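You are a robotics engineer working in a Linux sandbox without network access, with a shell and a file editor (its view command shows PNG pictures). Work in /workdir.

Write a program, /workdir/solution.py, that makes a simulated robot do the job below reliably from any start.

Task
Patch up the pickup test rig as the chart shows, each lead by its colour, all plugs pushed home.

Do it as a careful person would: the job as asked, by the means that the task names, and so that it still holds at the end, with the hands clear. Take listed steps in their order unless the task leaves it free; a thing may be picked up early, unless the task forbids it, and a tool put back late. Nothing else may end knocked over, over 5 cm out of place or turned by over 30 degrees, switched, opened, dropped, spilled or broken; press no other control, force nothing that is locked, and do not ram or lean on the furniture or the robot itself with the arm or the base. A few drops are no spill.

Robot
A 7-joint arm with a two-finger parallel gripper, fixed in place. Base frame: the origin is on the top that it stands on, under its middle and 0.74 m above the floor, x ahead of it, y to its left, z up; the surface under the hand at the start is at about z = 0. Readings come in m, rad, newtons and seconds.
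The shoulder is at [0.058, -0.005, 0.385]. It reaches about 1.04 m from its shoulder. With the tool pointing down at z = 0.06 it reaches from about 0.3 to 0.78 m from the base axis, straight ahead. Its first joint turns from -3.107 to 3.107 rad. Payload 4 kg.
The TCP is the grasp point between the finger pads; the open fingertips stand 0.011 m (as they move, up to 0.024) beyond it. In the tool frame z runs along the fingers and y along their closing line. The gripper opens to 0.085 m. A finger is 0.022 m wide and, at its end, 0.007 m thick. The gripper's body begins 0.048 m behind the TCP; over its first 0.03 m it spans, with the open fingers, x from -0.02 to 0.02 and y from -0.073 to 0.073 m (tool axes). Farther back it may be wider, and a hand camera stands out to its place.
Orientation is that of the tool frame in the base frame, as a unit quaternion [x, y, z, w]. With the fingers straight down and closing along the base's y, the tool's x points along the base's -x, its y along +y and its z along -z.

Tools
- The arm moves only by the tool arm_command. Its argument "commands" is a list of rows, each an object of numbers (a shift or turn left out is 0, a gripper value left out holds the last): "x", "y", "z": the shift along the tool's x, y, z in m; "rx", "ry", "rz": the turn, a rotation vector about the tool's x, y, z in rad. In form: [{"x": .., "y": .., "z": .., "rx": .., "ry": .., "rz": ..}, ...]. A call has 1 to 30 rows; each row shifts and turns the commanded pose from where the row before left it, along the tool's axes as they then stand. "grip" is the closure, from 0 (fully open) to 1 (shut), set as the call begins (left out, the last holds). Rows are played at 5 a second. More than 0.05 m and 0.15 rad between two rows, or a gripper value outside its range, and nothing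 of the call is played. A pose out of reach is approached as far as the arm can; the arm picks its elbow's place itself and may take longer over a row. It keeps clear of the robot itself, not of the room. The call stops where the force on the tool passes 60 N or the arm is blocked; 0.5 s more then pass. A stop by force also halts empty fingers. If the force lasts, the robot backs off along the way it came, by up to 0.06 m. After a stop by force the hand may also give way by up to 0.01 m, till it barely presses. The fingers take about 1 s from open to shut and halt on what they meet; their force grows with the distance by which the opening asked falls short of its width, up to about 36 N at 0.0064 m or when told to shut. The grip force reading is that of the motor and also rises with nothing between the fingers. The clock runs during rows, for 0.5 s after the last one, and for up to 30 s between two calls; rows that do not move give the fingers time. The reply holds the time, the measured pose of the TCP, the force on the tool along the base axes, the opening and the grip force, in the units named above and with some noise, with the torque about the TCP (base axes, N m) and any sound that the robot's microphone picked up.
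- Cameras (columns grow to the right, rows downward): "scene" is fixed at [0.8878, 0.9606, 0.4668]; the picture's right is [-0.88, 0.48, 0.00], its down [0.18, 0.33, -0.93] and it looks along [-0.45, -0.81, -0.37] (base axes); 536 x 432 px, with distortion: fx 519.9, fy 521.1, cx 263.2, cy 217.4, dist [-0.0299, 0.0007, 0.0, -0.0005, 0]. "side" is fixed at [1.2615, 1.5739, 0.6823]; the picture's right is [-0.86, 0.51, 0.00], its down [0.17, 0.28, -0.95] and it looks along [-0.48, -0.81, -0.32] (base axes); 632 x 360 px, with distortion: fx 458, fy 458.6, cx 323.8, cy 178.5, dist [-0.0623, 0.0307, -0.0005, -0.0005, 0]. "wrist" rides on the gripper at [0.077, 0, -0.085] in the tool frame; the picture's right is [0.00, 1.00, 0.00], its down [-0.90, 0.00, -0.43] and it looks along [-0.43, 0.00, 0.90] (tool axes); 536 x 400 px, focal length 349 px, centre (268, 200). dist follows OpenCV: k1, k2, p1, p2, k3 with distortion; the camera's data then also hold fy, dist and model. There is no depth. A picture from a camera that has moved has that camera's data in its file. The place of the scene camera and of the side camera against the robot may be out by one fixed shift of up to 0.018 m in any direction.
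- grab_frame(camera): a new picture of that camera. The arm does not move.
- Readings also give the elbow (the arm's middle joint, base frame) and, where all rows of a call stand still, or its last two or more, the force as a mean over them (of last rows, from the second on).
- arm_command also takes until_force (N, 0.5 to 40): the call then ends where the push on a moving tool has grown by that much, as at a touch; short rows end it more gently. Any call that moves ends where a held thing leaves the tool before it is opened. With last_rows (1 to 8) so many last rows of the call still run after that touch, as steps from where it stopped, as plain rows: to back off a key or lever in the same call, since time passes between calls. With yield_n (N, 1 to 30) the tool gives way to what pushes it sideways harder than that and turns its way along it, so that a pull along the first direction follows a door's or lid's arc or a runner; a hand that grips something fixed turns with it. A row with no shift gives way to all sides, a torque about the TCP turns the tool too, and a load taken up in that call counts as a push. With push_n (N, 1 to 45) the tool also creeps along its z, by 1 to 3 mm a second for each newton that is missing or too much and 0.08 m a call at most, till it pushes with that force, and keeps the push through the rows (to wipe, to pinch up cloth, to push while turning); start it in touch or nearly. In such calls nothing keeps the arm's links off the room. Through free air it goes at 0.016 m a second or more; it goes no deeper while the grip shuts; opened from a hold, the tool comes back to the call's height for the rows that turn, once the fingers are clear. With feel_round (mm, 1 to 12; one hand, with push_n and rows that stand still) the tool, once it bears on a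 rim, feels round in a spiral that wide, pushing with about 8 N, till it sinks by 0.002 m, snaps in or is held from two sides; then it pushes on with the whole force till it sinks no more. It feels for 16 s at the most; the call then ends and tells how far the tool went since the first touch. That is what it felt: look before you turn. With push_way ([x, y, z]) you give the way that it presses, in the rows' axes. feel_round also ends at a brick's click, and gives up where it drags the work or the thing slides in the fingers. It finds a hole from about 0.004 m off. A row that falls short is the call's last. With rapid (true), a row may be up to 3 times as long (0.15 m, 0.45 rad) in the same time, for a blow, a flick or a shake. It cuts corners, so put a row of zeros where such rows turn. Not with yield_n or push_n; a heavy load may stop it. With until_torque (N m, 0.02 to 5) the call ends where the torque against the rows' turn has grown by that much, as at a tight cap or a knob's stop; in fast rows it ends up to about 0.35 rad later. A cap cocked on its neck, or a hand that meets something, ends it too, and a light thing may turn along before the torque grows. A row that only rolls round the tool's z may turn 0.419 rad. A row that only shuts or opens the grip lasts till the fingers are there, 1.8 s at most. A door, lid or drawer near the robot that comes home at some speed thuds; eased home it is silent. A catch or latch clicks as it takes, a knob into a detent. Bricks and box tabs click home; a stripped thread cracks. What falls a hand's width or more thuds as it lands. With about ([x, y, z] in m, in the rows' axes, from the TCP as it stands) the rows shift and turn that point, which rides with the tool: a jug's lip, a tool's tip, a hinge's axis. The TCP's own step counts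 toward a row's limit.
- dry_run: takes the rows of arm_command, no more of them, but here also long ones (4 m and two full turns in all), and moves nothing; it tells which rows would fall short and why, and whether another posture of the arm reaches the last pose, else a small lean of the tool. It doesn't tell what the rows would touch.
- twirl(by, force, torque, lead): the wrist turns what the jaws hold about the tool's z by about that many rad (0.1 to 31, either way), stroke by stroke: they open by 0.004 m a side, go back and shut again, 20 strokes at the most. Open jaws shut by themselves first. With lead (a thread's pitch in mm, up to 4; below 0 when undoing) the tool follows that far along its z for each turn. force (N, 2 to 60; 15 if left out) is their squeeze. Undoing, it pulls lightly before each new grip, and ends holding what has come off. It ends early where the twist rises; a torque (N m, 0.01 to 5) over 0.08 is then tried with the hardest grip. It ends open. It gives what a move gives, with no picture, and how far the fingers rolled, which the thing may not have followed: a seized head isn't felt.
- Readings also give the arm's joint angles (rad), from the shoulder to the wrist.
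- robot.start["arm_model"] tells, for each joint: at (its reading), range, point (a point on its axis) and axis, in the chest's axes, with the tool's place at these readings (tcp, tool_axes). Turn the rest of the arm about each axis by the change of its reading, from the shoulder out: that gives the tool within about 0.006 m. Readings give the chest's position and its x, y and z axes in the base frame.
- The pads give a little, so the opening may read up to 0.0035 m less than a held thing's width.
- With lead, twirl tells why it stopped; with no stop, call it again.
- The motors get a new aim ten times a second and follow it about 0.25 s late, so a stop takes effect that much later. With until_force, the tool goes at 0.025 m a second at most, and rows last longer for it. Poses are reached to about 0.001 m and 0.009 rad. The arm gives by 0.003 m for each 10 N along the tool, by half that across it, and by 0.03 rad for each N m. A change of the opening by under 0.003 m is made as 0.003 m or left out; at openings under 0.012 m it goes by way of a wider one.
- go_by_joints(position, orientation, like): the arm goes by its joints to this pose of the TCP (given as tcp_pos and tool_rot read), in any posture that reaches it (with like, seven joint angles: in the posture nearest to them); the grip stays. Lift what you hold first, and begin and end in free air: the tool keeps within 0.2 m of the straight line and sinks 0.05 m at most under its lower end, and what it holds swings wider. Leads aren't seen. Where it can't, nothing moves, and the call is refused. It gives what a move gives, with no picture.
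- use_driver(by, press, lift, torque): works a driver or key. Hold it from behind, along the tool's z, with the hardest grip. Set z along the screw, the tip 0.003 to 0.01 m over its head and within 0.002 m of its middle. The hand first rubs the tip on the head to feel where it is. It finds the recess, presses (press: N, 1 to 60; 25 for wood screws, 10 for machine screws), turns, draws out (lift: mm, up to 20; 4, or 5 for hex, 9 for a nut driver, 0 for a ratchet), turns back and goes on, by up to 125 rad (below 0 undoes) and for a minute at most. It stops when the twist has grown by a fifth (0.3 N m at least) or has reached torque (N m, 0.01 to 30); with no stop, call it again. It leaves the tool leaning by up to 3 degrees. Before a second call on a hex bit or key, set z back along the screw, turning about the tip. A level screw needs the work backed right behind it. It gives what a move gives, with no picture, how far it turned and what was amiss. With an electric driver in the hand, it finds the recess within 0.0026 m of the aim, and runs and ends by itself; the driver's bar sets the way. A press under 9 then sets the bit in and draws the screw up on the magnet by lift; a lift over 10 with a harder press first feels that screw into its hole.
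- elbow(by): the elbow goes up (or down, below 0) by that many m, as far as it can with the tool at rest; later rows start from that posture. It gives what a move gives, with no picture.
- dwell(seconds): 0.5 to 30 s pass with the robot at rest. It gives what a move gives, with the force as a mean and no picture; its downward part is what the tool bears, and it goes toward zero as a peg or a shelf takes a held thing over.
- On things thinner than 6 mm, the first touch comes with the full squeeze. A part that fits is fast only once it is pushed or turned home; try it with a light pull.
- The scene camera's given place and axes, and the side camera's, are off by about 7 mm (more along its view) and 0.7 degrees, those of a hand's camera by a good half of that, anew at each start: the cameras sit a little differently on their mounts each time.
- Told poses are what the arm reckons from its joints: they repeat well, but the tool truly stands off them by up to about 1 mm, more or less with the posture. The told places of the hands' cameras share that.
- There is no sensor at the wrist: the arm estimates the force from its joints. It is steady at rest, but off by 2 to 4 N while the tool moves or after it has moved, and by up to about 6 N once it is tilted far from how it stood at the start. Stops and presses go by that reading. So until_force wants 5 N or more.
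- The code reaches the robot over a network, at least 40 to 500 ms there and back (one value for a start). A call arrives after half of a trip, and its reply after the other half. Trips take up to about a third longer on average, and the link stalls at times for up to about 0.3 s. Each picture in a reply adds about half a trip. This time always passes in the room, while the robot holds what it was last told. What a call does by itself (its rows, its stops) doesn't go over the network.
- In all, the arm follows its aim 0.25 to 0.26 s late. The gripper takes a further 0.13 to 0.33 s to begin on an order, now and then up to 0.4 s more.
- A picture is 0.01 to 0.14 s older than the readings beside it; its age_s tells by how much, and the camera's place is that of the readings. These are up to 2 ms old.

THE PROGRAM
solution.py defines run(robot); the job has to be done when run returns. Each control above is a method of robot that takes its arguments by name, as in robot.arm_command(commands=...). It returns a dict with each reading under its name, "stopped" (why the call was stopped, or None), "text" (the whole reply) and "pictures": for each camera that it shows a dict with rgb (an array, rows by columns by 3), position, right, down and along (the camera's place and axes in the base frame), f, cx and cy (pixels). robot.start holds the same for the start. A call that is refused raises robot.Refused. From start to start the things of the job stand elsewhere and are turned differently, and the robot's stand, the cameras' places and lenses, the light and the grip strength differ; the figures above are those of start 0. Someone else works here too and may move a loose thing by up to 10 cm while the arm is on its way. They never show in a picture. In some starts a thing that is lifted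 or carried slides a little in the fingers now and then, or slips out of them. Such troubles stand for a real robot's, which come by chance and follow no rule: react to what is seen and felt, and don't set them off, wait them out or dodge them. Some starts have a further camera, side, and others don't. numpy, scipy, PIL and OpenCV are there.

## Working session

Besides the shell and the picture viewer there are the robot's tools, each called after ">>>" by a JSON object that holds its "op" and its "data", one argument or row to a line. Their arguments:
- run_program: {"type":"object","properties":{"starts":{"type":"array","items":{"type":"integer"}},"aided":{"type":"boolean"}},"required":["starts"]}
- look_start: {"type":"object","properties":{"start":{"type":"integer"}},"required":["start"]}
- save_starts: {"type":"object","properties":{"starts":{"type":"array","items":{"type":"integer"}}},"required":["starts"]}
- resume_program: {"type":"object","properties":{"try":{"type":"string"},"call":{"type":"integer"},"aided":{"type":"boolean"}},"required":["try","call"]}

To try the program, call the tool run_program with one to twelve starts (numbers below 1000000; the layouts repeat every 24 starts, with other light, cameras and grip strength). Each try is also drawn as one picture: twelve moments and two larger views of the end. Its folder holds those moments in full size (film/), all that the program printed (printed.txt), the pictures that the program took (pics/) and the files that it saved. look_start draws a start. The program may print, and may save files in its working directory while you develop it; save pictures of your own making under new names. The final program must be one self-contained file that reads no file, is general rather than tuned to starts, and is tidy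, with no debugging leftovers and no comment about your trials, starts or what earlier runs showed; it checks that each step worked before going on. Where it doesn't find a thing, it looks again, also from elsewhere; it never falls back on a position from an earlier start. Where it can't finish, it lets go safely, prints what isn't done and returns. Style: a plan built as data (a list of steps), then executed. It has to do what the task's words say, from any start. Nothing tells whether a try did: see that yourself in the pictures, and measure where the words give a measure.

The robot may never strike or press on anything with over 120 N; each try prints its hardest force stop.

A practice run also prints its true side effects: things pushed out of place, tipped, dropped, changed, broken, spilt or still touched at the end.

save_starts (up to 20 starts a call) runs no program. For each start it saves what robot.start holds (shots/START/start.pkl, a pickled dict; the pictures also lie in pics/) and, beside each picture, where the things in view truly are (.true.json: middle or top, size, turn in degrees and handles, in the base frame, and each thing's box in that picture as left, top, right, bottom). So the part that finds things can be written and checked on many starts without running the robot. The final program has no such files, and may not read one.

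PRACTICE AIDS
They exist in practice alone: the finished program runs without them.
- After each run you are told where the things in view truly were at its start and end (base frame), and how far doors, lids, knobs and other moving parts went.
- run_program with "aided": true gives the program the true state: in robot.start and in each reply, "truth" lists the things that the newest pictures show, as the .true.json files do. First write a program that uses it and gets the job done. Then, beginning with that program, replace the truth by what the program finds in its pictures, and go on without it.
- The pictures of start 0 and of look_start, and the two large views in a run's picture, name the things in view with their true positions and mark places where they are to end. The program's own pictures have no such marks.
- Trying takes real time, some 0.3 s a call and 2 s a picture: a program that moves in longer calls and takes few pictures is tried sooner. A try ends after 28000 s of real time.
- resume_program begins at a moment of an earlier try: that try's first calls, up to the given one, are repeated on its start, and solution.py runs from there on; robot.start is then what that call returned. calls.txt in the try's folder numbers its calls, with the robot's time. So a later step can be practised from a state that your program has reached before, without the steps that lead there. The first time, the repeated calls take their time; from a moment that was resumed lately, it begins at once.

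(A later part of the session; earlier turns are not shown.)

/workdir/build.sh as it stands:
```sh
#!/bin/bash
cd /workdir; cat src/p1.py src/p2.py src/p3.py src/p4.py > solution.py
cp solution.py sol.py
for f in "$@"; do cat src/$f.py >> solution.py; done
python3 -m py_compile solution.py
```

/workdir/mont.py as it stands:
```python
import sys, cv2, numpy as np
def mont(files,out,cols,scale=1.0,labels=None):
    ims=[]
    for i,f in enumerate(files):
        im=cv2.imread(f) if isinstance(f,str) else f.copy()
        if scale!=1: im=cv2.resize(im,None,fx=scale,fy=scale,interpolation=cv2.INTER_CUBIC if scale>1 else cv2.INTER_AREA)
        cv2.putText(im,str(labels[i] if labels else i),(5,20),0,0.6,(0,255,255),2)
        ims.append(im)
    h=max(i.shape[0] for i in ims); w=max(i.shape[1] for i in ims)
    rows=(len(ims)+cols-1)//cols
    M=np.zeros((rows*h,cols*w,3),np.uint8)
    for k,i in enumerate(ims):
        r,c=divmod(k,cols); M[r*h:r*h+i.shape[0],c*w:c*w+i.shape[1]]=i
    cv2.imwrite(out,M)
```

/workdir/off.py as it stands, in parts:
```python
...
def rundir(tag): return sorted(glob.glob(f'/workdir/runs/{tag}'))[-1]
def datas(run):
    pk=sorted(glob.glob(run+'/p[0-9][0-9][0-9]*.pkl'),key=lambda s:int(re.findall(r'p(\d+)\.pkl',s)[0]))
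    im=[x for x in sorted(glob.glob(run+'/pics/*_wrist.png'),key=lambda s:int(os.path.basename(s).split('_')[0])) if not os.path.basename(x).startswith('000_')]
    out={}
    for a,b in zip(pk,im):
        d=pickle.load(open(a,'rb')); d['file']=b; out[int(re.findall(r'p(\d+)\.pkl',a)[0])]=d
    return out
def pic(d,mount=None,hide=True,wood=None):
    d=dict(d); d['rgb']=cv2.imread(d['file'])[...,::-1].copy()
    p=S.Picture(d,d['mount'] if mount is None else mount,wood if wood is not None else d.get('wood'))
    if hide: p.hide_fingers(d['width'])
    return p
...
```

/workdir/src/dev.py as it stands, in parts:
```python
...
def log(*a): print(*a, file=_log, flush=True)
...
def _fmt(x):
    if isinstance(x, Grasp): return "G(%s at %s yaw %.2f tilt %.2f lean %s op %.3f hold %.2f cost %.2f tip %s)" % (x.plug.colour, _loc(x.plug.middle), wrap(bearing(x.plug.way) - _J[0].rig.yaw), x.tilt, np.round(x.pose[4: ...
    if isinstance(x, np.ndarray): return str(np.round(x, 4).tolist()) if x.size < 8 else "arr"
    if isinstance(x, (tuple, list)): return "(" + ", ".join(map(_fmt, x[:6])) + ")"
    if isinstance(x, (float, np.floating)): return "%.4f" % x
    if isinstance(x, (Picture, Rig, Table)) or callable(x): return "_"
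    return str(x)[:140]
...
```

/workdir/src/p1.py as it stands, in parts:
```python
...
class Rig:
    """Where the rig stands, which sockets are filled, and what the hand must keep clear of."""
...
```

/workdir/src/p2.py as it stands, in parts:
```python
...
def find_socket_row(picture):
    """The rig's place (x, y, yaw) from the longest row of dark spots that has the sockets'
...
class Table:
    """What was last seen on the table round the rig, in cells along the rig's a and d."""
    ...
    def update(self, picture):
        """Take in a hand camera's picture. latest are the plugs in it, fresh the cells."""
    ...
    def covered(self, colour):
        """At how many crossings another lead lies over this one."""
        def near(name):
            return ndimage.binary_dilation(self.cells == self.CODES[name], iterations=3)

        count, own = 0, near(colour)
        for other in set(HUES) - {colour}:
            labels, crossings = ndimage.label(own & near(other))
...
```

View /workdir/tmp/m.png

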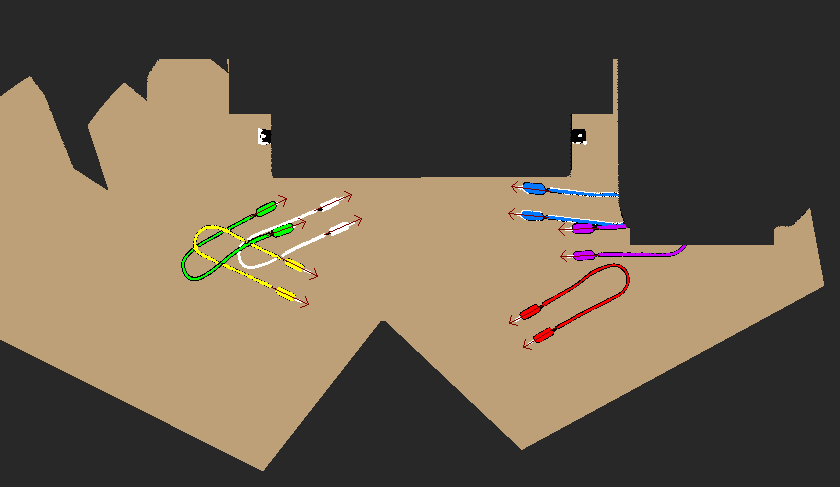

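```bash
cd /workdir && python3 - <<'E'
s=open('/workdir/src/p2.py').read()
s=s.replace('''        def near(name):
            return ndimage.binary_dilation(self.cells == self.CODES[name], iterations=3)
''','''        def near(name):
            labels, _ = ndimage.label(self.cells == self.CODES[name], np.ones((3, 3)))
            long = (np.bincount(labels.ravel())[labels] > 45) & (labels > 0)
            return ndimage.binary_dilation(long, iterations=3)
''')
open('/workdir/src/p2.py','w').write(s)
E
./build.sh dev && python3 - <<'E'
from off import *
D=datas('runs/009_start12'); r=S.Rig(*S.find_socket_row(pic(D[3]))[0]); T=S.Table(r)
for k in (3,9,18): T.update(pic(D[k],D[18]['mount']))
print({c:T.covered(c) for c in S.HUES})
E
```

```text
{'white': np.int64(3), 'red': 0, 'yellow': np.int64(4), 'blue': np.int64(0), 'green': np.int64(4), 'purple': np.int64(1)}
```

>>> {"op": "run_program", "data": {
  "starts": [0,12,18]
}}

```text
start 0: the program ran to its end; ended at 515 s after 323 calls; force stops 0; side effects: none; picture: runs/010_start0/film.png
truly, at the start (base frame, m): white patch lead middle [0.512, 0.418, 0.003]; white plug middle [0.45, 0.343, 0.006], turned 175.0 degrees; white plug middle [0.485, 0.324, 0.006], turned -155.0 degrees; red patch lead middle [0.22, 0.036, 0.003]; red plug middle [0.266, 0.121, 0.006], turned -146.0 degrees; red plug middle [0.297, 0.095, 0.006], turned 158.0 degrees; yellow patch lead middle [0.608, 0.386, 0.003]; yellow plug middle [0.542, 0.315, 0.006], turned -160.0 degrees; yellow plug middle [0.576, 0.295, 0.006], turned 178.0 degrees; blue patch lead middle [0.259, -0.016, 0.003]; blue plug middle [0.338, 0.04, 0.006], turned 134.0 degrees; blue plug middle [0.354, 0.003, 0.006], turned -80.0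 degrees; green patch lead middle [0.862, 0.344, 0.003]; green plug middle [0.776, 0.299, 0.006], turned 153.0 degrees; green plug middle [0.802, 0.268, 0.006], turned -177.0 degrees; purple patch lead middle [0.262, -0.222, 0.003]
truly, at the end (base frame, m): white patch lead middle [0.538, 0.378, 0.003]; white plug middle [0.395, 0.429, 0.006], turned 72.0 degrees; white plug middle [0.629, 0.26, 0.006], turned 69.0 degrees; red patch lead middle [0.493, 0.297, 0.012]; red plug middle [0.394, 0.413, 0.005], turned -138.0 degrees; red plug middle [0.62, 0.224, 0.042], turned -160.0 degrees; yellow patch lead middle [0.456, 0.156, 0.026]; yellow plug middle [0.573, 0.17, 0.042], turned -131.0 degrees; yellow plug middle [0.445, 0.042, 0.042], turned -129.0 degrees; blue patch lead middle [0.412, 0.131, 0.019]; blue plug middle [0.522, 0.119, 0.042], turned -136.0 degrees; blue plug middle [0.417, 0.02, 0.042], turned -142.0 degrees; green patch lead middle [0.862, 0.344, 0.003]; green plug middle [0.776, 0.299, 0.006], turned 153.0 degrees; green plug middle [0.802, 0.268, 0.006], turned -177.0 degrees; purple patch lead middle [0.351, 0.073, 0.014]
purple the pin does not find its socket
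white the pin does not find its socket
red something lies in the fingers' way
green no grasp

start 12: the program crashed; ended at 300 s after 270 calls; force stops 0; side effects: none; picture: runs/010_start12/film.png
truly, at the start (base frame, m): white patch lead middle [0.651, 0.208, 0.003]; white plug middle [0.556, 0.189, 0.006], turned 140.0 degrees; white plug middle [0.572, 0.152, 0.006], turned 137.0 degrees; red patch lead middle [0.181, 0.285, 0.003]; red plug middle [0.252, 0.35, 0.006], turned -164.0 degrees; red plug middle [0.273, 0.316, 0.006], turned 139.0 degrees; yellow patch lead middle [0.714, 0.227, 0.005]; yellow plug middle [0.635, 0.289, 0.005], turned -117.0 degrees; yellow plug middle [0.622, 0.245, 0.006], turned -112.0 degrees; blue patch lead middle [0.173, 0.158, 0.003]; blue plug middle [0.27, 0.171, 0.006], turned 106.0 degrees; blue plug middle [0.266, 0.131, 0.006], turned -108.0 degrees; green patch lead middle [0.738, 0.22, 0.005]; green plug middle [0.643, 0.192, 0.006], turned 85.0 degrees; green plug middle [0.668, 0.16, 0.005], turned 117.0 degrees; purple patch lead middle [0.099, 0.206, 0.003]
truly, at the end (base frame, m): white patch lead middle [0.651, 0.208, 0.003]; white plug middle [0.556, 0.189, 0.006], turned 140.0 degrees; white plug middle [0.572, 0.152, 0.006], turned 137.0 degrees; red patch lead middle [0.522, 0.194, 0.029]; red plug middle [0.489, 0.115, 0.042], turned 4.0 degrees; red plug middle [0.597, 0.12, 0.042], turned 4.0 degrees; yellow patch lead middle [0.714, 0.227, 0.005]; yellow plug middle [0.635, 0.289, 0.005], turned -117.0 degrees; yellow plug middle [0.622, 0.245, 0.006], turned -112.0 degrees; blue patch lead middle [0.383, 0.201, 0.021]; blue plug middle [0.453, 0.115, 0.042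], turned 174.0 degrees; blue plug middle [0.309, 0.115, 0.042], turned 176.0 degrees; green patch lead middle [0.738, 0.22, 0.005]; green plug middle [0.643, 0.192, 0.006], turned 85.0 degrees; green plug middle [0.668, 0.16, 0.005], turned 117.0 degrees; purple patch lead middle [0.157, 0.355, 0.003]
purple there is no place to lay the lead
green no clear way there
white no clear way there
yellow no clear way there
Traceback (most recent call last):
  File "solution.py", line 1431, in run
    job.stand_at(0, 0.1, 0.3)
    ~~~~~~~~~~~~^^^^^^^^^^^^^
  File "solution.py", line 1109, in stand_at
    self.travel(self.nearest(within_reach(pose)), **manner)
    ~~~~~~~~~~~^^^^^^^^^^^^^^^^^^^^^^^^^^^^^^^^^^^^^^^^^^^^
  File "solution.py", line 1101, in travel
    raise Trouble("no clear way there")
<run_path>.Trouble: no clear way there

start 18: the program crashed; ended at 528 s after 323 calls; force stops 0; side effects: patch red is still touched; picture: runs/010_start18/film.png
truly, at the start (base frame, m): white patch lead middle [0.169, 0.157, 0.003]; white plug middle [0.155, 0.061, 0.006], turned -153.0 degrees; white plug middle [0.195, 0.064, 0.006], turned -123.0 degrees; red patch lead middle [0.121, -0.386, 0.003]; red plug middle [0.159, -0.298, 0.006], turned -111.0 degrees; red plug middle [0.192, -0.321, 0.006], turned 163.0 degrees; yellow patch lead middle [0.261, 0.264, 0.003]; yellow plug middle [0.251, 0.168, 0.006], turned -123.0 degrees; yellow plug middle [0.291, 0.172, 0.006], turned -144.0 degrees; blue patch lead middle [0.266, -0.504, 0.003]; blue plug middle [0.23, -0.414, 0.006], turned -152.0 degrees; blue plug middle [0.269, -0.407, 0.006], turned -1.0 degrees; green patch lead middle [0.428, 0.283, 0.003]; green plug middle [0.395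, 0.192, 0.006], turned -165.0 degrees; green plug middle [0.434, 0.186, 0.006], turned -135.0 degrees; purple patch lead middle [0.381, -0.516, 0.003]
truly, at the end (base frame, m): white patch lead middle [0.169, 0.157, 0.003]; white plug middle [0.155, 0.061, 0.006], turned -148.0 degrees; white plug middle [0.195, 0.063, 0.006], turned -116.0 degrees; red patch lead middle [0.141, 0.11, 0.07]; red plug middle [0.19, 0.196, 0.009], turned -25.0 degrees; red plug middle [0.211, 0.066, 0.017], turned -37.0 degrees; yellow patch lead middle [0.278, -0.108, 0.01]; yellow plug middle [0.31, -0.013, 0.006], turned -86.0 degrees; yellow plug middle [0.335, -0.205, 0.042], turned 88.0 degrees; blue patch lead middle [0.253, -0.147, 0.015]; blue plug middle [0.335, -0.241, 0.042], turned -92.0 degrees; blue plug middle [0.303, -0.084, 0.008], turned 58.0 degrees; green patch lead middle [0.242, -0.222, 0.011]; green plug middle [0.335, -0.277, 0.042], turned 83.0 degrees; green plug middle [0.318, -0.128, 0.006], turned -80.0 degrees; purple patch lead middle [0.381, -0.516, 0.003]
yellow the pin does not find its socket
green the pin does not find its socket
blue the pin does not find its socket
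red the arm was stopped: stopped in row 2: the arm was blocked (arm near the robot's body); the commanded pose is now the measured one
Traceback (most recent call last):
  File "solution.py", line 1427, in run
    job.patch(colour)
    ~~~~~~~~~^^^^^^^^
  File "solution.py", line 1481, in g
    try: r = f(*a, **k)
             ~^^^^^^^^^
  File "solution.py", line 1405, in patch
    self.insert(socket, pose)
    ~~~~~~~~~~~^^^^^^^^^^^^^^
  File "solution.py", line 1481, in g
    try: r = f(*a, **k)
             ~^^^^^^^^^
  File "solution.py", line 1367, in insert
    arm.settle(shifted(ready, rise * UP), tolerance=0.0005)
    ~~~~~~~~~~^^^^^^^^^^^^^^^^^^^^^^^^^^^^^^^^^^^^^^^^^^^^^
  File "solution.py", line 870, in settle
    self.line(pose, step=0.012, blend=2)
    ~~~~~~~~~^^^^^^^^^^^^^^^^^^^^^^^^^^^
  File "solution.py", line 863, in line
    return self.follow(course([self.aim, pose], step, blend), until_force)
           ~~~~~~~~~~~^^^^^^^^^^^^^^^^^^^^^^^^^^^^^^^^^^^^^^^^^^^^^^^^^^^^
  File "solution.py", line 859, in follow
    raise Trouble("the arm was stopped: " + stopped)
<run_path>.Trouble: the arm was stopped: stopped in row 2: the arm was blocked (arm near the robot's body); the commanded pose is now the measured one

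During handling of the above exception, another exception occurred:

Traceback (most recent call last):
  File "solution.py", line 1430, in run
    job.recover()
    ~~~~~~~~~~~^^
  File "solution.py", line 1481, in g
    try: r = f(*a, **k)
             ~^^^^^^^^^
  File "solution.py", line 1414, in recover
    self.let_go()
    ~~~~~~~~~~~^^
  File "solution.py", line 1481, in g
    try: r = f(*a, **k)
             ~^^^^^^^^^
  File "solution.py", line 1392, in let_go
    arm.follow(within_reach(course([arm.aim, drawn_back(arm.aim, HOVER)], 0.015, 2)))
    ~~~~~~~~~~^^^^^^^^^^^^^^^^^^^^^^^^^^^^^^^^^^^^^^^^^^^^^^^^^^^^^^^^^^^^^^^^^^^^^^^
  File "solution.py", line 859, in follow
    raise Trouble("the arm was stopped: " + stopped)
<run_path>.Trouble: the arm was stopped: stopped in row 1: the arm was blocked (arm near the robot's body); the commanded pose is now the measured one
```

```bash
cd /workdir && cat > lg.sh <<'E'
#!/bin/bash
# lg.sh run [from-call to-call] : compact log
f=$(ls -d /workdir/runs/$1 | tail -1)/log.txt
if [ -z "$2" ]; then grep -v -E '^ +#[0-9]+ (t=|picture)' $f | grep -v difficulty | cut -c1-${W:-190}; 
else awk -v a=$2 -v b=$3 '{ if (match($0,/#[0-9]+/)) n=substr($0,RSTART+1,RLENGTH-1)+0; if (n>=a && n<=b) print }' $f | sed 's/: the push on the tool grew by as much as was asked.*/ TOUCH/; s/stopped in row/stop/' | cut -c1-${W:-190}; fi
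E
chmod +x lg.sh; ./lg.sh 010_start0 | grep -v -E '> (take|hang|let_go|lay_|swing|close_in)' | cut -c1-175
```

```text
> locate_rig ()
 = find_rig ((_, _, _)) [0.5176, 0.0806, 5.5167]
 = find_socket_row (_) ([0.588, 0.1507, -0.7905], 8)
 = find_socket_row (_) ([0.5135, 0.0982, -0.7914], 12)
 > measure_rig (_)
  = calibrate (((_, {0: array([345.2816, 183.2827]), 1: array([319.7415, 183.2972]), 2: array([294.2768, 183.282 ]), 3: array([268.7504, 183.2226]), 4: array([2), (_, {0: arra
  = calibrate (((_, {0: array([345.2816, 183.2827]), 1: array([319.7415, 183.2972]), 2: array([294.2768, 183.282 ]), 3: array([268.7504, 183.2226]), 4: array([2), (_, {0: arra
  = calibrate (((_, {0: array([345.2816, 183.2827]), 1: array([319.7415, 183.2972]), 2: array([294.2768, 183.282 ]), 3: array([268.7504, 183.2226]), 4: array([2), (_, {0: arra
> read_chart ()
 = read_chart (_, _) {'white': [0, 2], 'red': [1, 4], 'yellow': [3, 8], 'blue': [5, 9], 'green': [6, 10], 'purple': [7, 11]}
> survey ()
> patch (blue)
 = close_in  G(blue at [0.1704, 0.086, 0.0055] yaw 1.24 tilt 0.00 lean [ 0. -0.] op 0.026 hold 0.84 cost 0.37 tip [-0.034   0.      0.0185])
 = lay_towards_socket  (5, [0.5059, 0.1346, 0.0609, -0.7897, 0.0, 0.0], [0.2783, 0.3244, 0.0])
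 > insert (5, [0.5059, 0.1346, 0.0609, -0.7897, 0.0, 0.0])
  = depth (5) 0.0081
  = seat_of (_, _, 5, blue) 0.0000
  > search (blue, [0.2783, 0.3244, 0.0])
 = close_in  G(blue at [0.0906, 0.2951, 0.0055] yaw -2.53 tilt 0.00 lean [ 0. -0.] op 0.026 hold 0.84 cost 0.37 tip [-0.034  -0.      0.0185])
 = swing_to_socket  [0.4018, 0.0339, 0.0605, -0.7897, 0.0, 0.0]
 > insert (9, [0.4018, 0.0339, 0.0605, -0.7897, 0.0, 0.0])
  = depth (9) 0.0091
  = seat_of (_, _, 9, blue) 0.0035
> patch (purple)
 = close_in  G(purple at [0.3172, -0.0178, 0.0055] yaw 2.05 tilt 0.00 lean [ 0. -0.] op 0.026 hold 0.84 cost 0.37 tip [-0.034  -0.      0.0185])
 = lay_towards_socket  (7, [0.4551, 0.0852, 0.0606, -0.7897, 0.0, 0.0], [0.339, 0.3554, 0.0])
 > insert (7, [0.4551, 0.0852, 0.0606, -0.7897, 0.0, 0.0])
  = depth (7) 0.0073
  = seat_of (_, _, 7, purple) -0.0005
  > search (purple, [0.339, 0.3554, 0.0])
 = close_in  G(purple at [-0.0914, 0.2613, 0.0055] yaw 2.30 tilt 0.00 lean [ 0. -0.] op 0.026 hold 0.84 cost 0.37 tip [-0.034   0.      0.0185])
 = swing_to_socket  [0.3502, -0.0203, 0.0607, -0.7897, 0.0, 0.0]
 > insert (11, [0.3502, -0.0203, 0.0607, -0.7897, 0.0, 0.0])
  = depth (11) 0.0020
  = depth (11) 0.0003
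  = depth (11) 0.0003
  = depth (11) 0.0003
  = depth (11) 0.0002
 ! insert the pin does not find its socket
! patch the pin does not find its socket
> recover ()
> patch (yellow)
 = close_in  G(yellow at [-0.1711, 0.136, 0.0055] yaw -1.34 tilt 0.00 lean [ 0. -0.] op 0.026 hold 0.84 cost 0.37 tip [-0.034  -0.      0.0185])
 = lay_towards_socket  (3, [0.5566, 0.1864, 0.0608, -0.7897, 0.0, 0.0], [0.2864, 0.3033, 0.0])
 > insert (3, [0.5566, 0.1864, 0.0608, -0.7897, 0.0, 0.0])
  = depth (3) 0.0099
  = seat_of (_, _, 3, yellow) 0.0000
  > search (yellow, [0.2864, 0.3033, 0.0])
 = close_in  G(yellow at [-0.0187, 0.3188, 0.0055] yaw -3.04 tilt 0.00 lean [ 0. -0.] op 0.026 hold 0.84 cost 0.37 tip [-0.034  -0.      0.0185])
 = swing_to_socket  [0.4257, 0.0573, 0.0605, -0.7897, 0.0, 0.0]
 > insert (8, [0.4257, 0.0573, 0.0605, -0.7897, 0.0, 0.0])
  = depth (8) 0.0080
  = seat_of (_, _, 8, yellow) -0.0005
> patch (white)
 = close_in  G(white at [-0.1374, 0.182, 0.0055] yaw -1.31 tilt 0.00 lean [ 0. -0.] op 0.026 hold 0.84 cost 0.37 tip [-0.034   0.      0.0185])
 = lay_towards_socket  (0, [0.6348, 0.2621, 0.061, -0.7897, 0.0, 0.0], [0.4061, 0.4511, 0.0])
 > insert (0, [0.6348, 0.2621, 0.061, -0.7897, 0.0, 0.0])
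  = depth (0) 0.0020
  = depth (0) 0.0008
  = depth (0) 0.0006
  = depth (0) 0.0009
  = depth (0) 0.0007
 ! insert the pin does not find its socket
! patch the pin does not find its socket
> recover ()
> patch (red)
 = close_in  G(red at [0.1617, 0.1536, 0.0055] yaw 1.68 tilt -0.09 lean [-0.07  0.06] op 0.026 hold 0.67 cost 0.80 tip [-0.0369 -0.      0.0161])
 = lay_towards_socket  (1, [0.6085, 0.2376, 0.0618, -0.7897, 0.0639, 0.0634], [0.3805, 0.4257, 0.0])
 > insert (1, [0.6085, 0.2376, 0.0618, -0.7897, 0.0639, 0.0634])
  = depth (1) 0.0066
  = seat_of (_, _, 1, red) 0.0050
  > search (red, [0.3805, 0.4257, 0.0])
 = close_in  G(red at [-0.1338, 0.3088, 0.0055] yaw 3.12 tilt 0.00 lean [ 0. -0.] op 0.026 hold 0.70 cost 2.24 tip [-0.037  -0.      0.0185])
 ! take something lies in the fingers' way
! patch something lies in the fingers' way
> recover ()
> patch (green)
! patch no grasp
> recover ()
```

View /workdir/runs/010_start0/film.png

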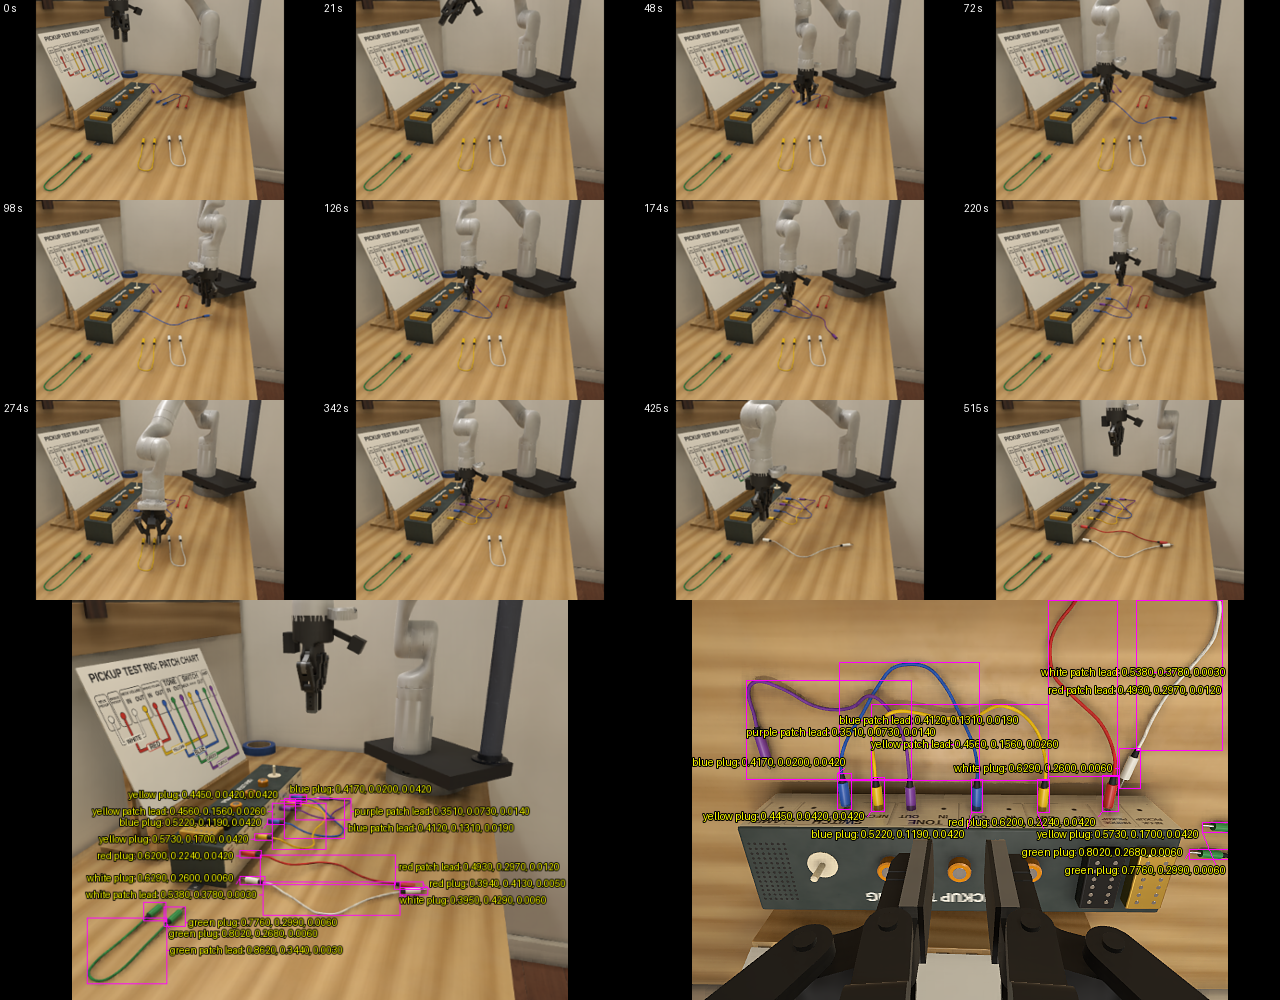

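```bash
cd /workdir && cat >> off.py <<'E'
def crops(run,keys=None,out='tmp/m.png',box=(195,345,228,308),scale=2,cols=10,by=('take','insert')):
    D=datas(rundir(run)); ims=[];lb=[]
    for k,d in D.items():
        if (keys is None and d['by'] and d['by'][0] in by) or (keys is not None and k in keys):
            ims.append(cv2.imread(d['file'])[box[0]:box[1],box[2]:box[3]]); lb.append(f"{k}{d['by'][0][0]}")
    mont(ims,out,cols,scale,lb); return lb
E
python3 -c "
from off import *
print(crops('010_start0',keys=[k for k,d in datas(rundir('010_start0')).items() if d['by'][0] in ('take','insert') and (115<k<175 or 235<k<305)]))"; ./lg.sh 010_start0 236 275 | sed 's/ q=\[[^]]*\]//'
```

```text
    #236 picture ['take', 'patch']
    #237 t=371 n=7 adz=[-0.143, 0.1844, 0.0838] F=[1.8, 2.2, 1.2] w=0.0107  
 > hang ()
    #239 t=374 n=15 adz=[-0.1392, 0.1812, 0.3998] F=[2.4, 1.9, -0.7] w=0.0107  
 > lay_towards_socket ()
    #241 t=381 n=30 adz=[-0.1996, 0.0594, 0.1107] F=[1.9, 0.1, 0.6] w=0.0107  
 = lay_towards_socket  (0, [0.6348, 0.2621, 0.061, -0.7897, 0.0, 0.0], [0.4061, 0.4511, 0.0])
 > insert (0, [0.6348, 0.2621, 0.061, -0.7897, 0.0, 0.0])
    #242 t=383 n=6 adz=[-0.2001, 0.0428, 0.0604] F=[0.9, 1.1, -0.5] w=0.0107  
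    #243 t=384 n=2 adz=[-0.2003, 0.0431, 0.0609] F=[1.0, 0.9, -0.5] w=0.0107  
    #244 t=385 n=1 adz=[-0.1991, 0.0427, 0.0607] F=[1.7, 1.1, -0.5] w=0.0107  
    #245 picture ['insert', 'patch']
    #246 t=386 n=2 adz=[-0.2002, 0.0431, 0.0608] F=[1.0, 0.3, -1.0] w=0.0107  
    #247 t=387 n=1 adz=[-0.1991, 0.0429, 0.0617] F=[0.8, 0.8, 0.0] w=0.0107  
    #248 t=388 n=1 adz=[-0.1994, 0.0418, 0.0606] F=[0.9, 0.3, -0.4] w=0.0107  
    #249 t=391 n=21 adz=[-0.1987, 0.0314, 0.0606] F=[0.7, 0.5, 1.2] w=0.0107 stop 13: the force on the tool changed by as much as was asked; the comman
  = depth (0) 0.0020
    #250 picture ['insert', 'patch']
    #251 t=392 n=1 adz=[-0.199, 0.0375, 0.0607] F=[2.1, 2.1, 1.1] w=0.0107  
    #252 t=393 n=2 adz=[-0.201, 0.0425, 0.0635] F=[2.3, 2.1, 0.7] w=0.0107  
    #253 t=394 n=1 adz=[-0.1989, 0.0423, 0.0636] F=[1.7, 2.5, 0.7] w=0.0107  
    #254 t=397 n=21 adz=[-0.199, 0.0326, 0.0634] F=[0.7, 1.6, 0.2] w=0.0107 stop 14: the force on the tool changed by as much as was asked; the command
  = depth (0) 0.0008
    #255 picture ['insert', 'patch']
    #256 t=398 n=1 adz=[-0.1991, 0.0394, 0.0633] F=[1.7, 0.8, 0.5] w=0.0107  
    #257 t=399 n=2 adz=[-0.1996, 0.0421, 0.0586] F=[0.9, 1.1, 1.2] w=0.0107  
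    #258 t=402 n=21 adz=[-0.1995, 0.0327, 0.0578] F=[-0.8, 2.4, 0.5] w=0.0107 stop 13: the force on the tool changed by as much as was asked; the comma
  = depth (0) 0.0006
    #259 picture ['insert', 'patch']
    #260 t=403 n=1 adz=[-0.199, 0.0391, 0.0584] F=[0.2, 0.5, 1.3] w=0.0107  
    #261 t=404 n=2 adz=[-0.1997, 0.0416, 0.067] F=[0.3, 0.4, -0.3] w=0.0107  
    #262 t=405 n=1 adz=[-0.1993, 0.0428, 0.0665] F=[0.8, 0.2, 0.3] w=0.0107  
    #263 t=406 n=1 adz=[-0.1989, 0.0428, 0.066] F=[0.8, 0.1, 0.4] w=0.0107  
    #264 t=409 n=21 adz=[-0.1993, 0.0324, 0.0652] F=[0.3, 1.3, 1.1] w=0.0107 stop 13: the force on the tool changed by as much as was asked; the comman
  = depth (0) 0.0009
    #265 picture ['insert', 'patch']
    #266 t=410 n=1 adz=[-0.199, 0.0389, 0.0659] F=[1.5, -0.2, 0.3] w=0.0107  
    #267 t=411 n=2 adz=[-0.1992, 0.0427, 0.0556] F=[0.4, 1.9, 0.1] w=0.0107  
    #268 t=412 n=1 adz=[-0.1994, 0.0426, 0.056] F=[0.4, 1.9, 0.1] w=0.0107  
    #269 t=415 n=21 adz=[-0.1996, 0.0327, 0.0556] F=[0.4, 2.8, 1.6] w=0.0107 stop 14: the force on the tool changed by as much as was asked; the comman
  = depth (0) 0.0007
    #270 picture ['insert', 'patch']
    #271 t=416 n=1 adz=[-0.1997, 0.0393, 0.0569] F=[1.0, 1.7, 0.5] w=0.0107  
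 ! insert the pin does not find its socket
! patch the pin does not find its socket
> recover ()
 > let_go ()
    #272 t=417 n=1 adz=[-0.1996, 0.0388, 0.058] F=[1.2, 1.7, 0.3] w=0.0107  
    #273 t=418 n=1 adz=[-0.1997, 0.0389, 0.0581] F=[1.3, 1.7, 0.4] w=0.0191  
    #274 t=420 n=6 adz=[-0.1994, 0.0394, 0.1181] F=[0.1, 1.8, 0.4] w=0.0191  
= difficulty (red) 1.1005
= difficulty (green) 5.0000
> patch (red)
 > close_in (red, (1, 4))Traceback (most recent call last):
  File "<string>", line 3, in <module>
    print(crops('010_start0',keys=[k for k,d in datas(rundir('010_start0')).items() if d['by'][0] in ('take','insert') and (115<k<175 or 235<k<305)]))
                                                                                       ~~~~~~~^^^
IndexError: list index out of range
```

View /workdir/tmp/m.png

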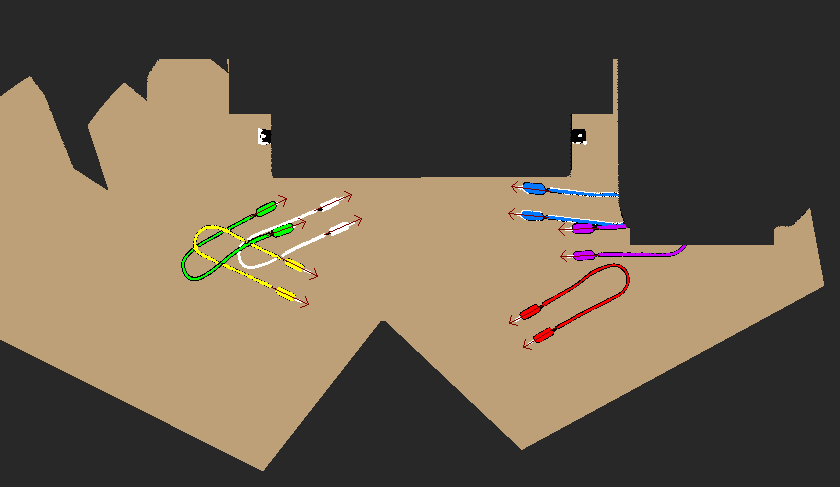

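```bash
cd /workdir && sed -i "s/        d=pickle.load(open(a,'rb')); d\['file'\]=b;/        d=pickle.load(open(a,'rb')); d['file']=b; d['by']=d.get('by') or ['-'];/" off.py && python3 -c "
from off import *
D=datas(rundir('010_start0'))
print(crops('010_start0',keys=[k for k,d in D.items() if d['by'][0] in ('take','insert') and (110<k<165 or 235<k<300)],box=(200,350,233,303),scale=2.3))"; grep -a calibrate runs/010_start0/log.txt | sed 's/.*_) (/(/'
```

```text
['111i', '115i', '129t', '137i', '141i', '147i', '153i', '159i', '236t', '245i', '250i', '255i', '259i', '265i', '270i', '284t', '293i', '299i']
([-0.0001, 0.0016, -0.0003, -0.0004, 0.0006, -0.0001], 0.3054)
([0.0001, -0.0003, -0.0008, -0.0022, 0.0038, -0.0021], 0.3508)
([0.0005, -0.0003, -0.0005, -0.0032, 0.0037, -0.002], 0.3518)
```

View /workdir/tmp/m.png

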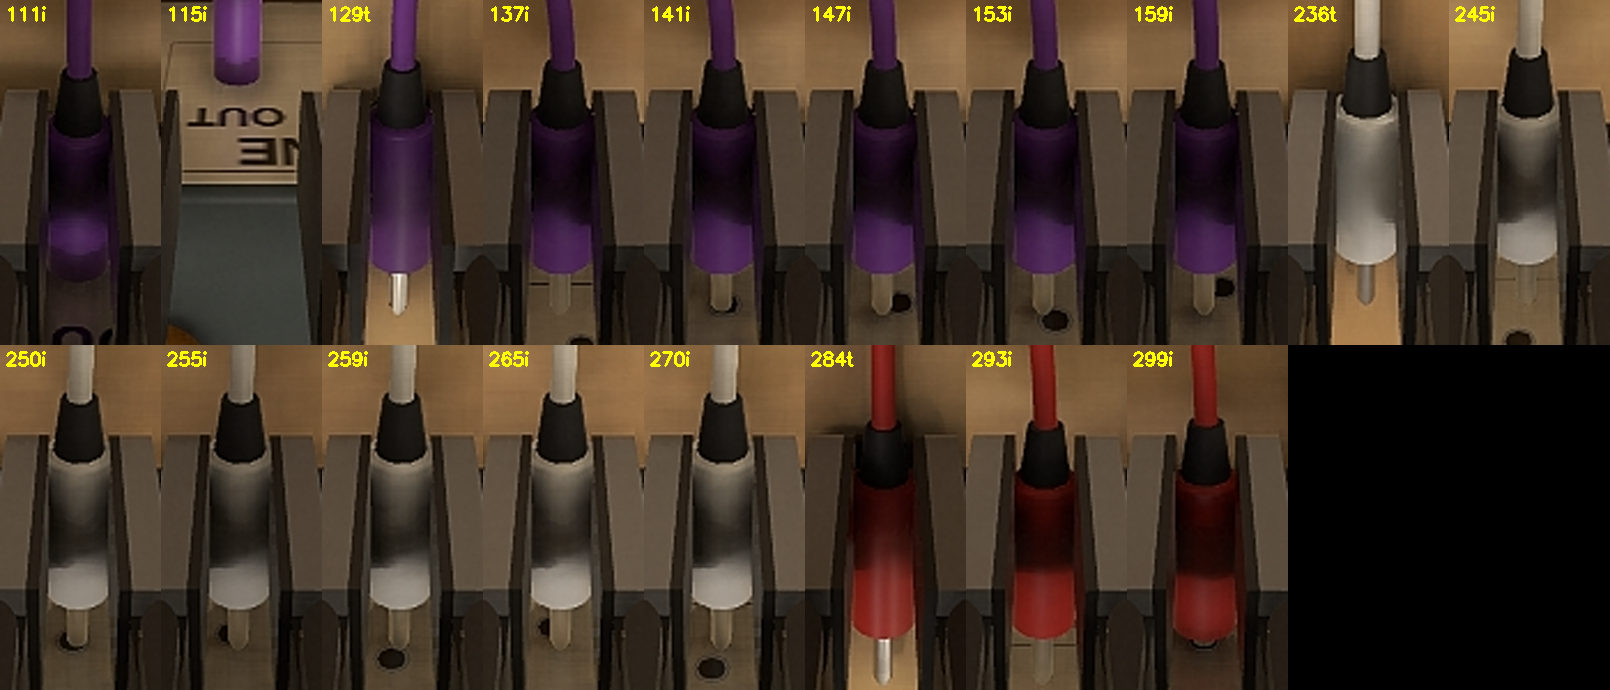

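```bash
cd /workdir && sed -i 's/if isinstance(x, (tuple, list)): return/if isinstance(x, dict) and len(x) and not isinstance(next(iter(x)), str): return "d%d" % len(x)\n    if isinstance(x, (tuple, list)): return/' src/dev.py; ./lg.sh 010_start12 | grep -v -E '> (take|hang|let_go|lay_|swing|close_in)|calibrate' | cut -c1-260 | awk '/dry:/{c++; if(c>5) next} {print}' | tail -n +7; ./lg.sh 010_start12 | grep -c dry; grep -c snap runs/010_start*/log.txt; echo; ./lg.sh 010_start18 | grep -v -E '> (take|hang|let_go|lay_|swing|close_in)|calibrate|depth' | cut -c1-200 | tail -n +7 | head -50
```

```text
 = read_chart (_, _) None
 = read_chart (_, _) None
 = read_chart (_, _) {'white': [0, 2], 'red': [1, 4], 'yellow': [3, 8], 'blue': [5, 9], 'green': [6, 10], 'purple': [7, 11]}
> survey ()
> patch (red)
 = close_in  G(red at [0.1675, 0.2104, 0.0055] yaw 2.06 tilt 0.00 lean [ 0. -0.] op 0.026 hold 0.84 cost 0.37 tip [-0.034   0.      0.0185])
 = lay_towards_socket  (1, [0.5998, 0.1357, 0.0609, -1.5779, 0.0, 0.0], [0.4662, 0.3994, 0.0])
 > insert (1, [0.5998, 0.1357, 0.0609, -1.5779, 0.0, 0.0])
  = depth (1) -0.0019
  = depth (1) -0.0019
  = depth (1) 0.0050
  = seat_of (_, _, 1, red) 0.0060
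  > search (red, [0.4662, 0.3994, 0.0])
 = close_in  G(red at [-0.0581, 0.2989, 0.0055] yaw -2.86 tilt 0.00 lean [ 0. -0.] op 0.026 hold 0.84 cost 0.37 tip [-0.034  -0.      0.0185])
 = swing_to_socket  [0.4895, 0.1384, 0.0605, -1.5779, 0.0, 0.0]
 > insert (4, [0.4895, 0.1384, 0.0605, -1.5779, 0.0, 0.0])
  = depth (4) 0.0064
  = seat_of (_, _, 4, red) 0.0005
> patch (blue)
 = close_in  G(blue at [0.169, 0.067, 0.0055] yaw 1.51 tilt 0.00 lean [-0.08  0.01] op 0.026 hold 0.66 cost 0.81 tip [-0.034   0.      0.0201])
 = lay_towards_socket  (5, [0.4543, 0.1368, 0.062, -1.5779, 0.0, 0.0], [0.401, 0.4286, 0.0])
 > insert (5, [0.4543, 0.1368, 0.062, -1.5779, 0.0, 0.0])
  = depth (5) 0.0001
  = depth (5) 0.0002
  = depth (5) 0.0078
  = seat_of (_, _, 5, blue) 0.0000
  > search (blue, [0.401, 0.4286, 0.0])
 = close_in  G(blue at [0.0433, 0.3111, 0.0055] yaw -2.76 tilt 0.00 lean [ 0. -0.] op 0.026 hold 0.84 cost 0.37 tip [-0.034  -0.      0.0185])
 = swing_to_socket  [0.3097, 0.1395, 0.0605, -1.5779, 0.0, 0.0]
 > insert (9, [0.3097, 0.1395, 0.0605, -1.5779, 0.0, 0.0])
  = depth (9) 0.0087
  = seat_of (_, _, 9, blue) -0.0005
> patch (purple)
 = close_in  G(purple at [0.2465, 0.1251, 0.0055] yaw 1.64 tilt -0.09 lean [-0.17  0.08] op 0.026 hold 0.23 cost 1.97 tip [-0.0369  0.      0.0193])
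    #191 dry: row 8, 9, 10, 11, 12, 13, 14 (row 8: the arm would meet the robot's body; short by 0.024 m and 0.017 rad; another posture of the arm reaches the last pose)
    #192 dry: row 8, 9, 10, 11, 12, 13, 14 (row 8: the arm would meet the robot's body; short by 0.005 m and 0.0 rad; another posture of the arm reaches the last pose)
    #193 dry: row 13, 14 (row 13: the arm would meet the robot's body; short by 0.013 m and 0.0 rad; another posture of the arm reaches the last pose)
    #194 dry: row 8, 9, 10, 11, 12, 13, 14 (row 8: the arm would meet the robot's body; short by 0.024 m and 0.017 rad; another posture of the arm reaches the last pose)
    #195 dry: row 8, 10, 11, 12, 13, 14 (row 8: the arm would meet the robot's body; short by 0.046 m and 0.035 rad; another posture of the arm reaches the last pose)
 ! lay_towards_socket there is no place to lay the lead
! patch there is no place to lay the lead
> recover ()
> patch (green)
 ! close_in no clear way there
! patch no clear way there
> recover ()
> patch (white)
 ! close_in no clear way there
! patch no clear way there
> recover ()
> patch (yellow)
 ! close_in no clear way there
! patch no clear way there
> recover ()
66
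runs/010_start0/log.txt:4
runs/010_start12/log.txt:3
runs/010_start18/log.txt:3

> survey ()
> patch (yellow)
 = close_in  G(yellow at [-0.2903, 0.0542, 0.0055] yaw -1.49 tilt 0.00 lean [ 0. -0.] op 0.026 hold 0.84 cost 0.37 tip [-0.034   0.      0.0185])
 = lay_towards_socket  (8, [0.3133, -0.2067, 0.061, -6.2797, 0.0, 0.0], [0.0388, -0.3157, 0.0])
 > insert (8, [0.3133, -0.2067, 0.061, -6.2797, 0.0, 0.0])
  = seat_of (_, _, 8, yellow) 0.0000
  > search (yellow, [0.0388, -0.3157, 0.0])
 = close_in  G(yellow at [0.2016, 0.2926, 0.0055] yaw -2.44 tilt -0.09 lean [ 0.06 -0.07] op 0.026 hold 0.67 cost 0.89 tip [-0.0369 -0.      0.0161])
    #71 dry: row 14 (row 14: joint 3, 7 at its end (1 is at the shoulder); short by 0.013 m and 0.14 rad; another posture of the arm reaches the last pose)
    #72 dry: row 14 (row 14: joint 3, 7 at its end (1 is at the shoulder); short by 0.012 m and 0.105 rad; another posture of the arm reaches the last pose)
 = swing_to_socket  [0.3116, -0.024, 0.0616, -6.2752, 0.0994, 0.0905]
 > insert (3, [0.3116, -0.024, 0.0616, -6.2752, 0.0994, 0.0905])
 ! insert the pin does not find its socket
! patch the pin does not find its socket
> recover ()
> patch (green)
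 = close_in  G(green at [-0.3103, -0.0499, 0.0055] yaw -1.76 tilt 0.00 lean [ 0. -0.] op 0.026 hold 0.84 cost 0.49 tip [-0.034   0.      0.0185])
 = lay_towards_socket  (10, [0.3129, -0.278, 0.0609, -6.2797, 0.0, 0.0], [0.1461, -0.514, 0.0])
 > insert (10, [0.3129, -0.278, 0.0609, -6.2797, 0.0, 0.0])
  = seat_of (_, _, 10, green) 0.0005
  > search (green, [0.1461, -0.514, 0.0])
 = close_in  G(green at [0.3787, 0.2211, 0.0055] yaw -2.06 tilt 0.00 lean [ 0. -0.] op 0.026 hold 0.84 cost 0.37 tip [-0.034  -0.      0.0185])
 = swing_to_socket  [0.3132, -0.1308, 0.061, -6.2797, 0.0, 0.0]
 > insert (6, [0.3132, -0.1308, 0.061, -6.2797, 0.0, 0.0])
 ! insert the pin does not find its socket
! patch the pin does not find its socket
> recover ()
> patch (blue)
 = close_in  G(blue at [0.3, 0.1155, 0.0055] yaw 1.78 tilt 0.00 lean [ 0. -0.] op 0.026 hold 0.84 cost 0.37 tip [-0.034  -0.      0.0185])
 = lay_towards_socket  (9, [0.3097, -0.2426, 0.0606, -6.2797, 0.0, 0.0], [0.0222, -0.2984, 0.0])
 > insert (9, [0.3097, -0.2426, 0.0606, -6.2797, 0.0, 0.0])
  = seat_of (_, _, 9, blue) 0.0000
  > search (blue, [0.0222, -0.2984, 0.0])
 = close_in  G(blue at [0.2185, 0.3016, 0.0055] yaw -2.50 tilt 0.00 lean [ 0. -0.] op 0.026 hold 0.84 cost 0.50 tip [-0.034   0.      0.0185])
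 = swing_to_socket  [0.3129, -0.0958, 0.0608, -6.2797, 0.1, 0.0003]
 > insert (5, [0.3129, -0.0958, 0.0608, -6.2797, 0.1, 0.0003])
 ! insert the pin does not find its socket
! patch the pin does not find its socket
> recover ()
> patch (red)
 = close_in  G(red at [0.2082, 0.1563, 0.0055] yaw 0.94 tilt 0.00 lean [ 0. -0.] op 0.026 hold 0.70 cost 0.67 tip [-0.037  -0.      0.0185])
 = lay_towards_socket  (1, [0.3078, 0.0502, 0.0605, 0.0034, -0.3, -0.001], [0.2469, 0.3219, 0.0])
 > insert (1, [0.3078, 0.0502, 0.0605, 0.0034, -0.3, -0.001])
 ! insert the arm was stopped: stopped in row 2: the arm was blocked (arm near the robot's body); the commanded pose is now the measured one
! patch the arm was stopped: stopped in row 2: the arm was blocked (arm near the robot's body); the commanded pose is now the measured one
> recover ()
 ! let_go the arm was stopped: stopped in row 1: the arm was blocked (arm near the robot's body); the commanded pose is now the measured one
! recover the arm was stopped: stopped in row 1: the arm was blocked (arm near the robot's body); the commanded pose is now the measured one
```

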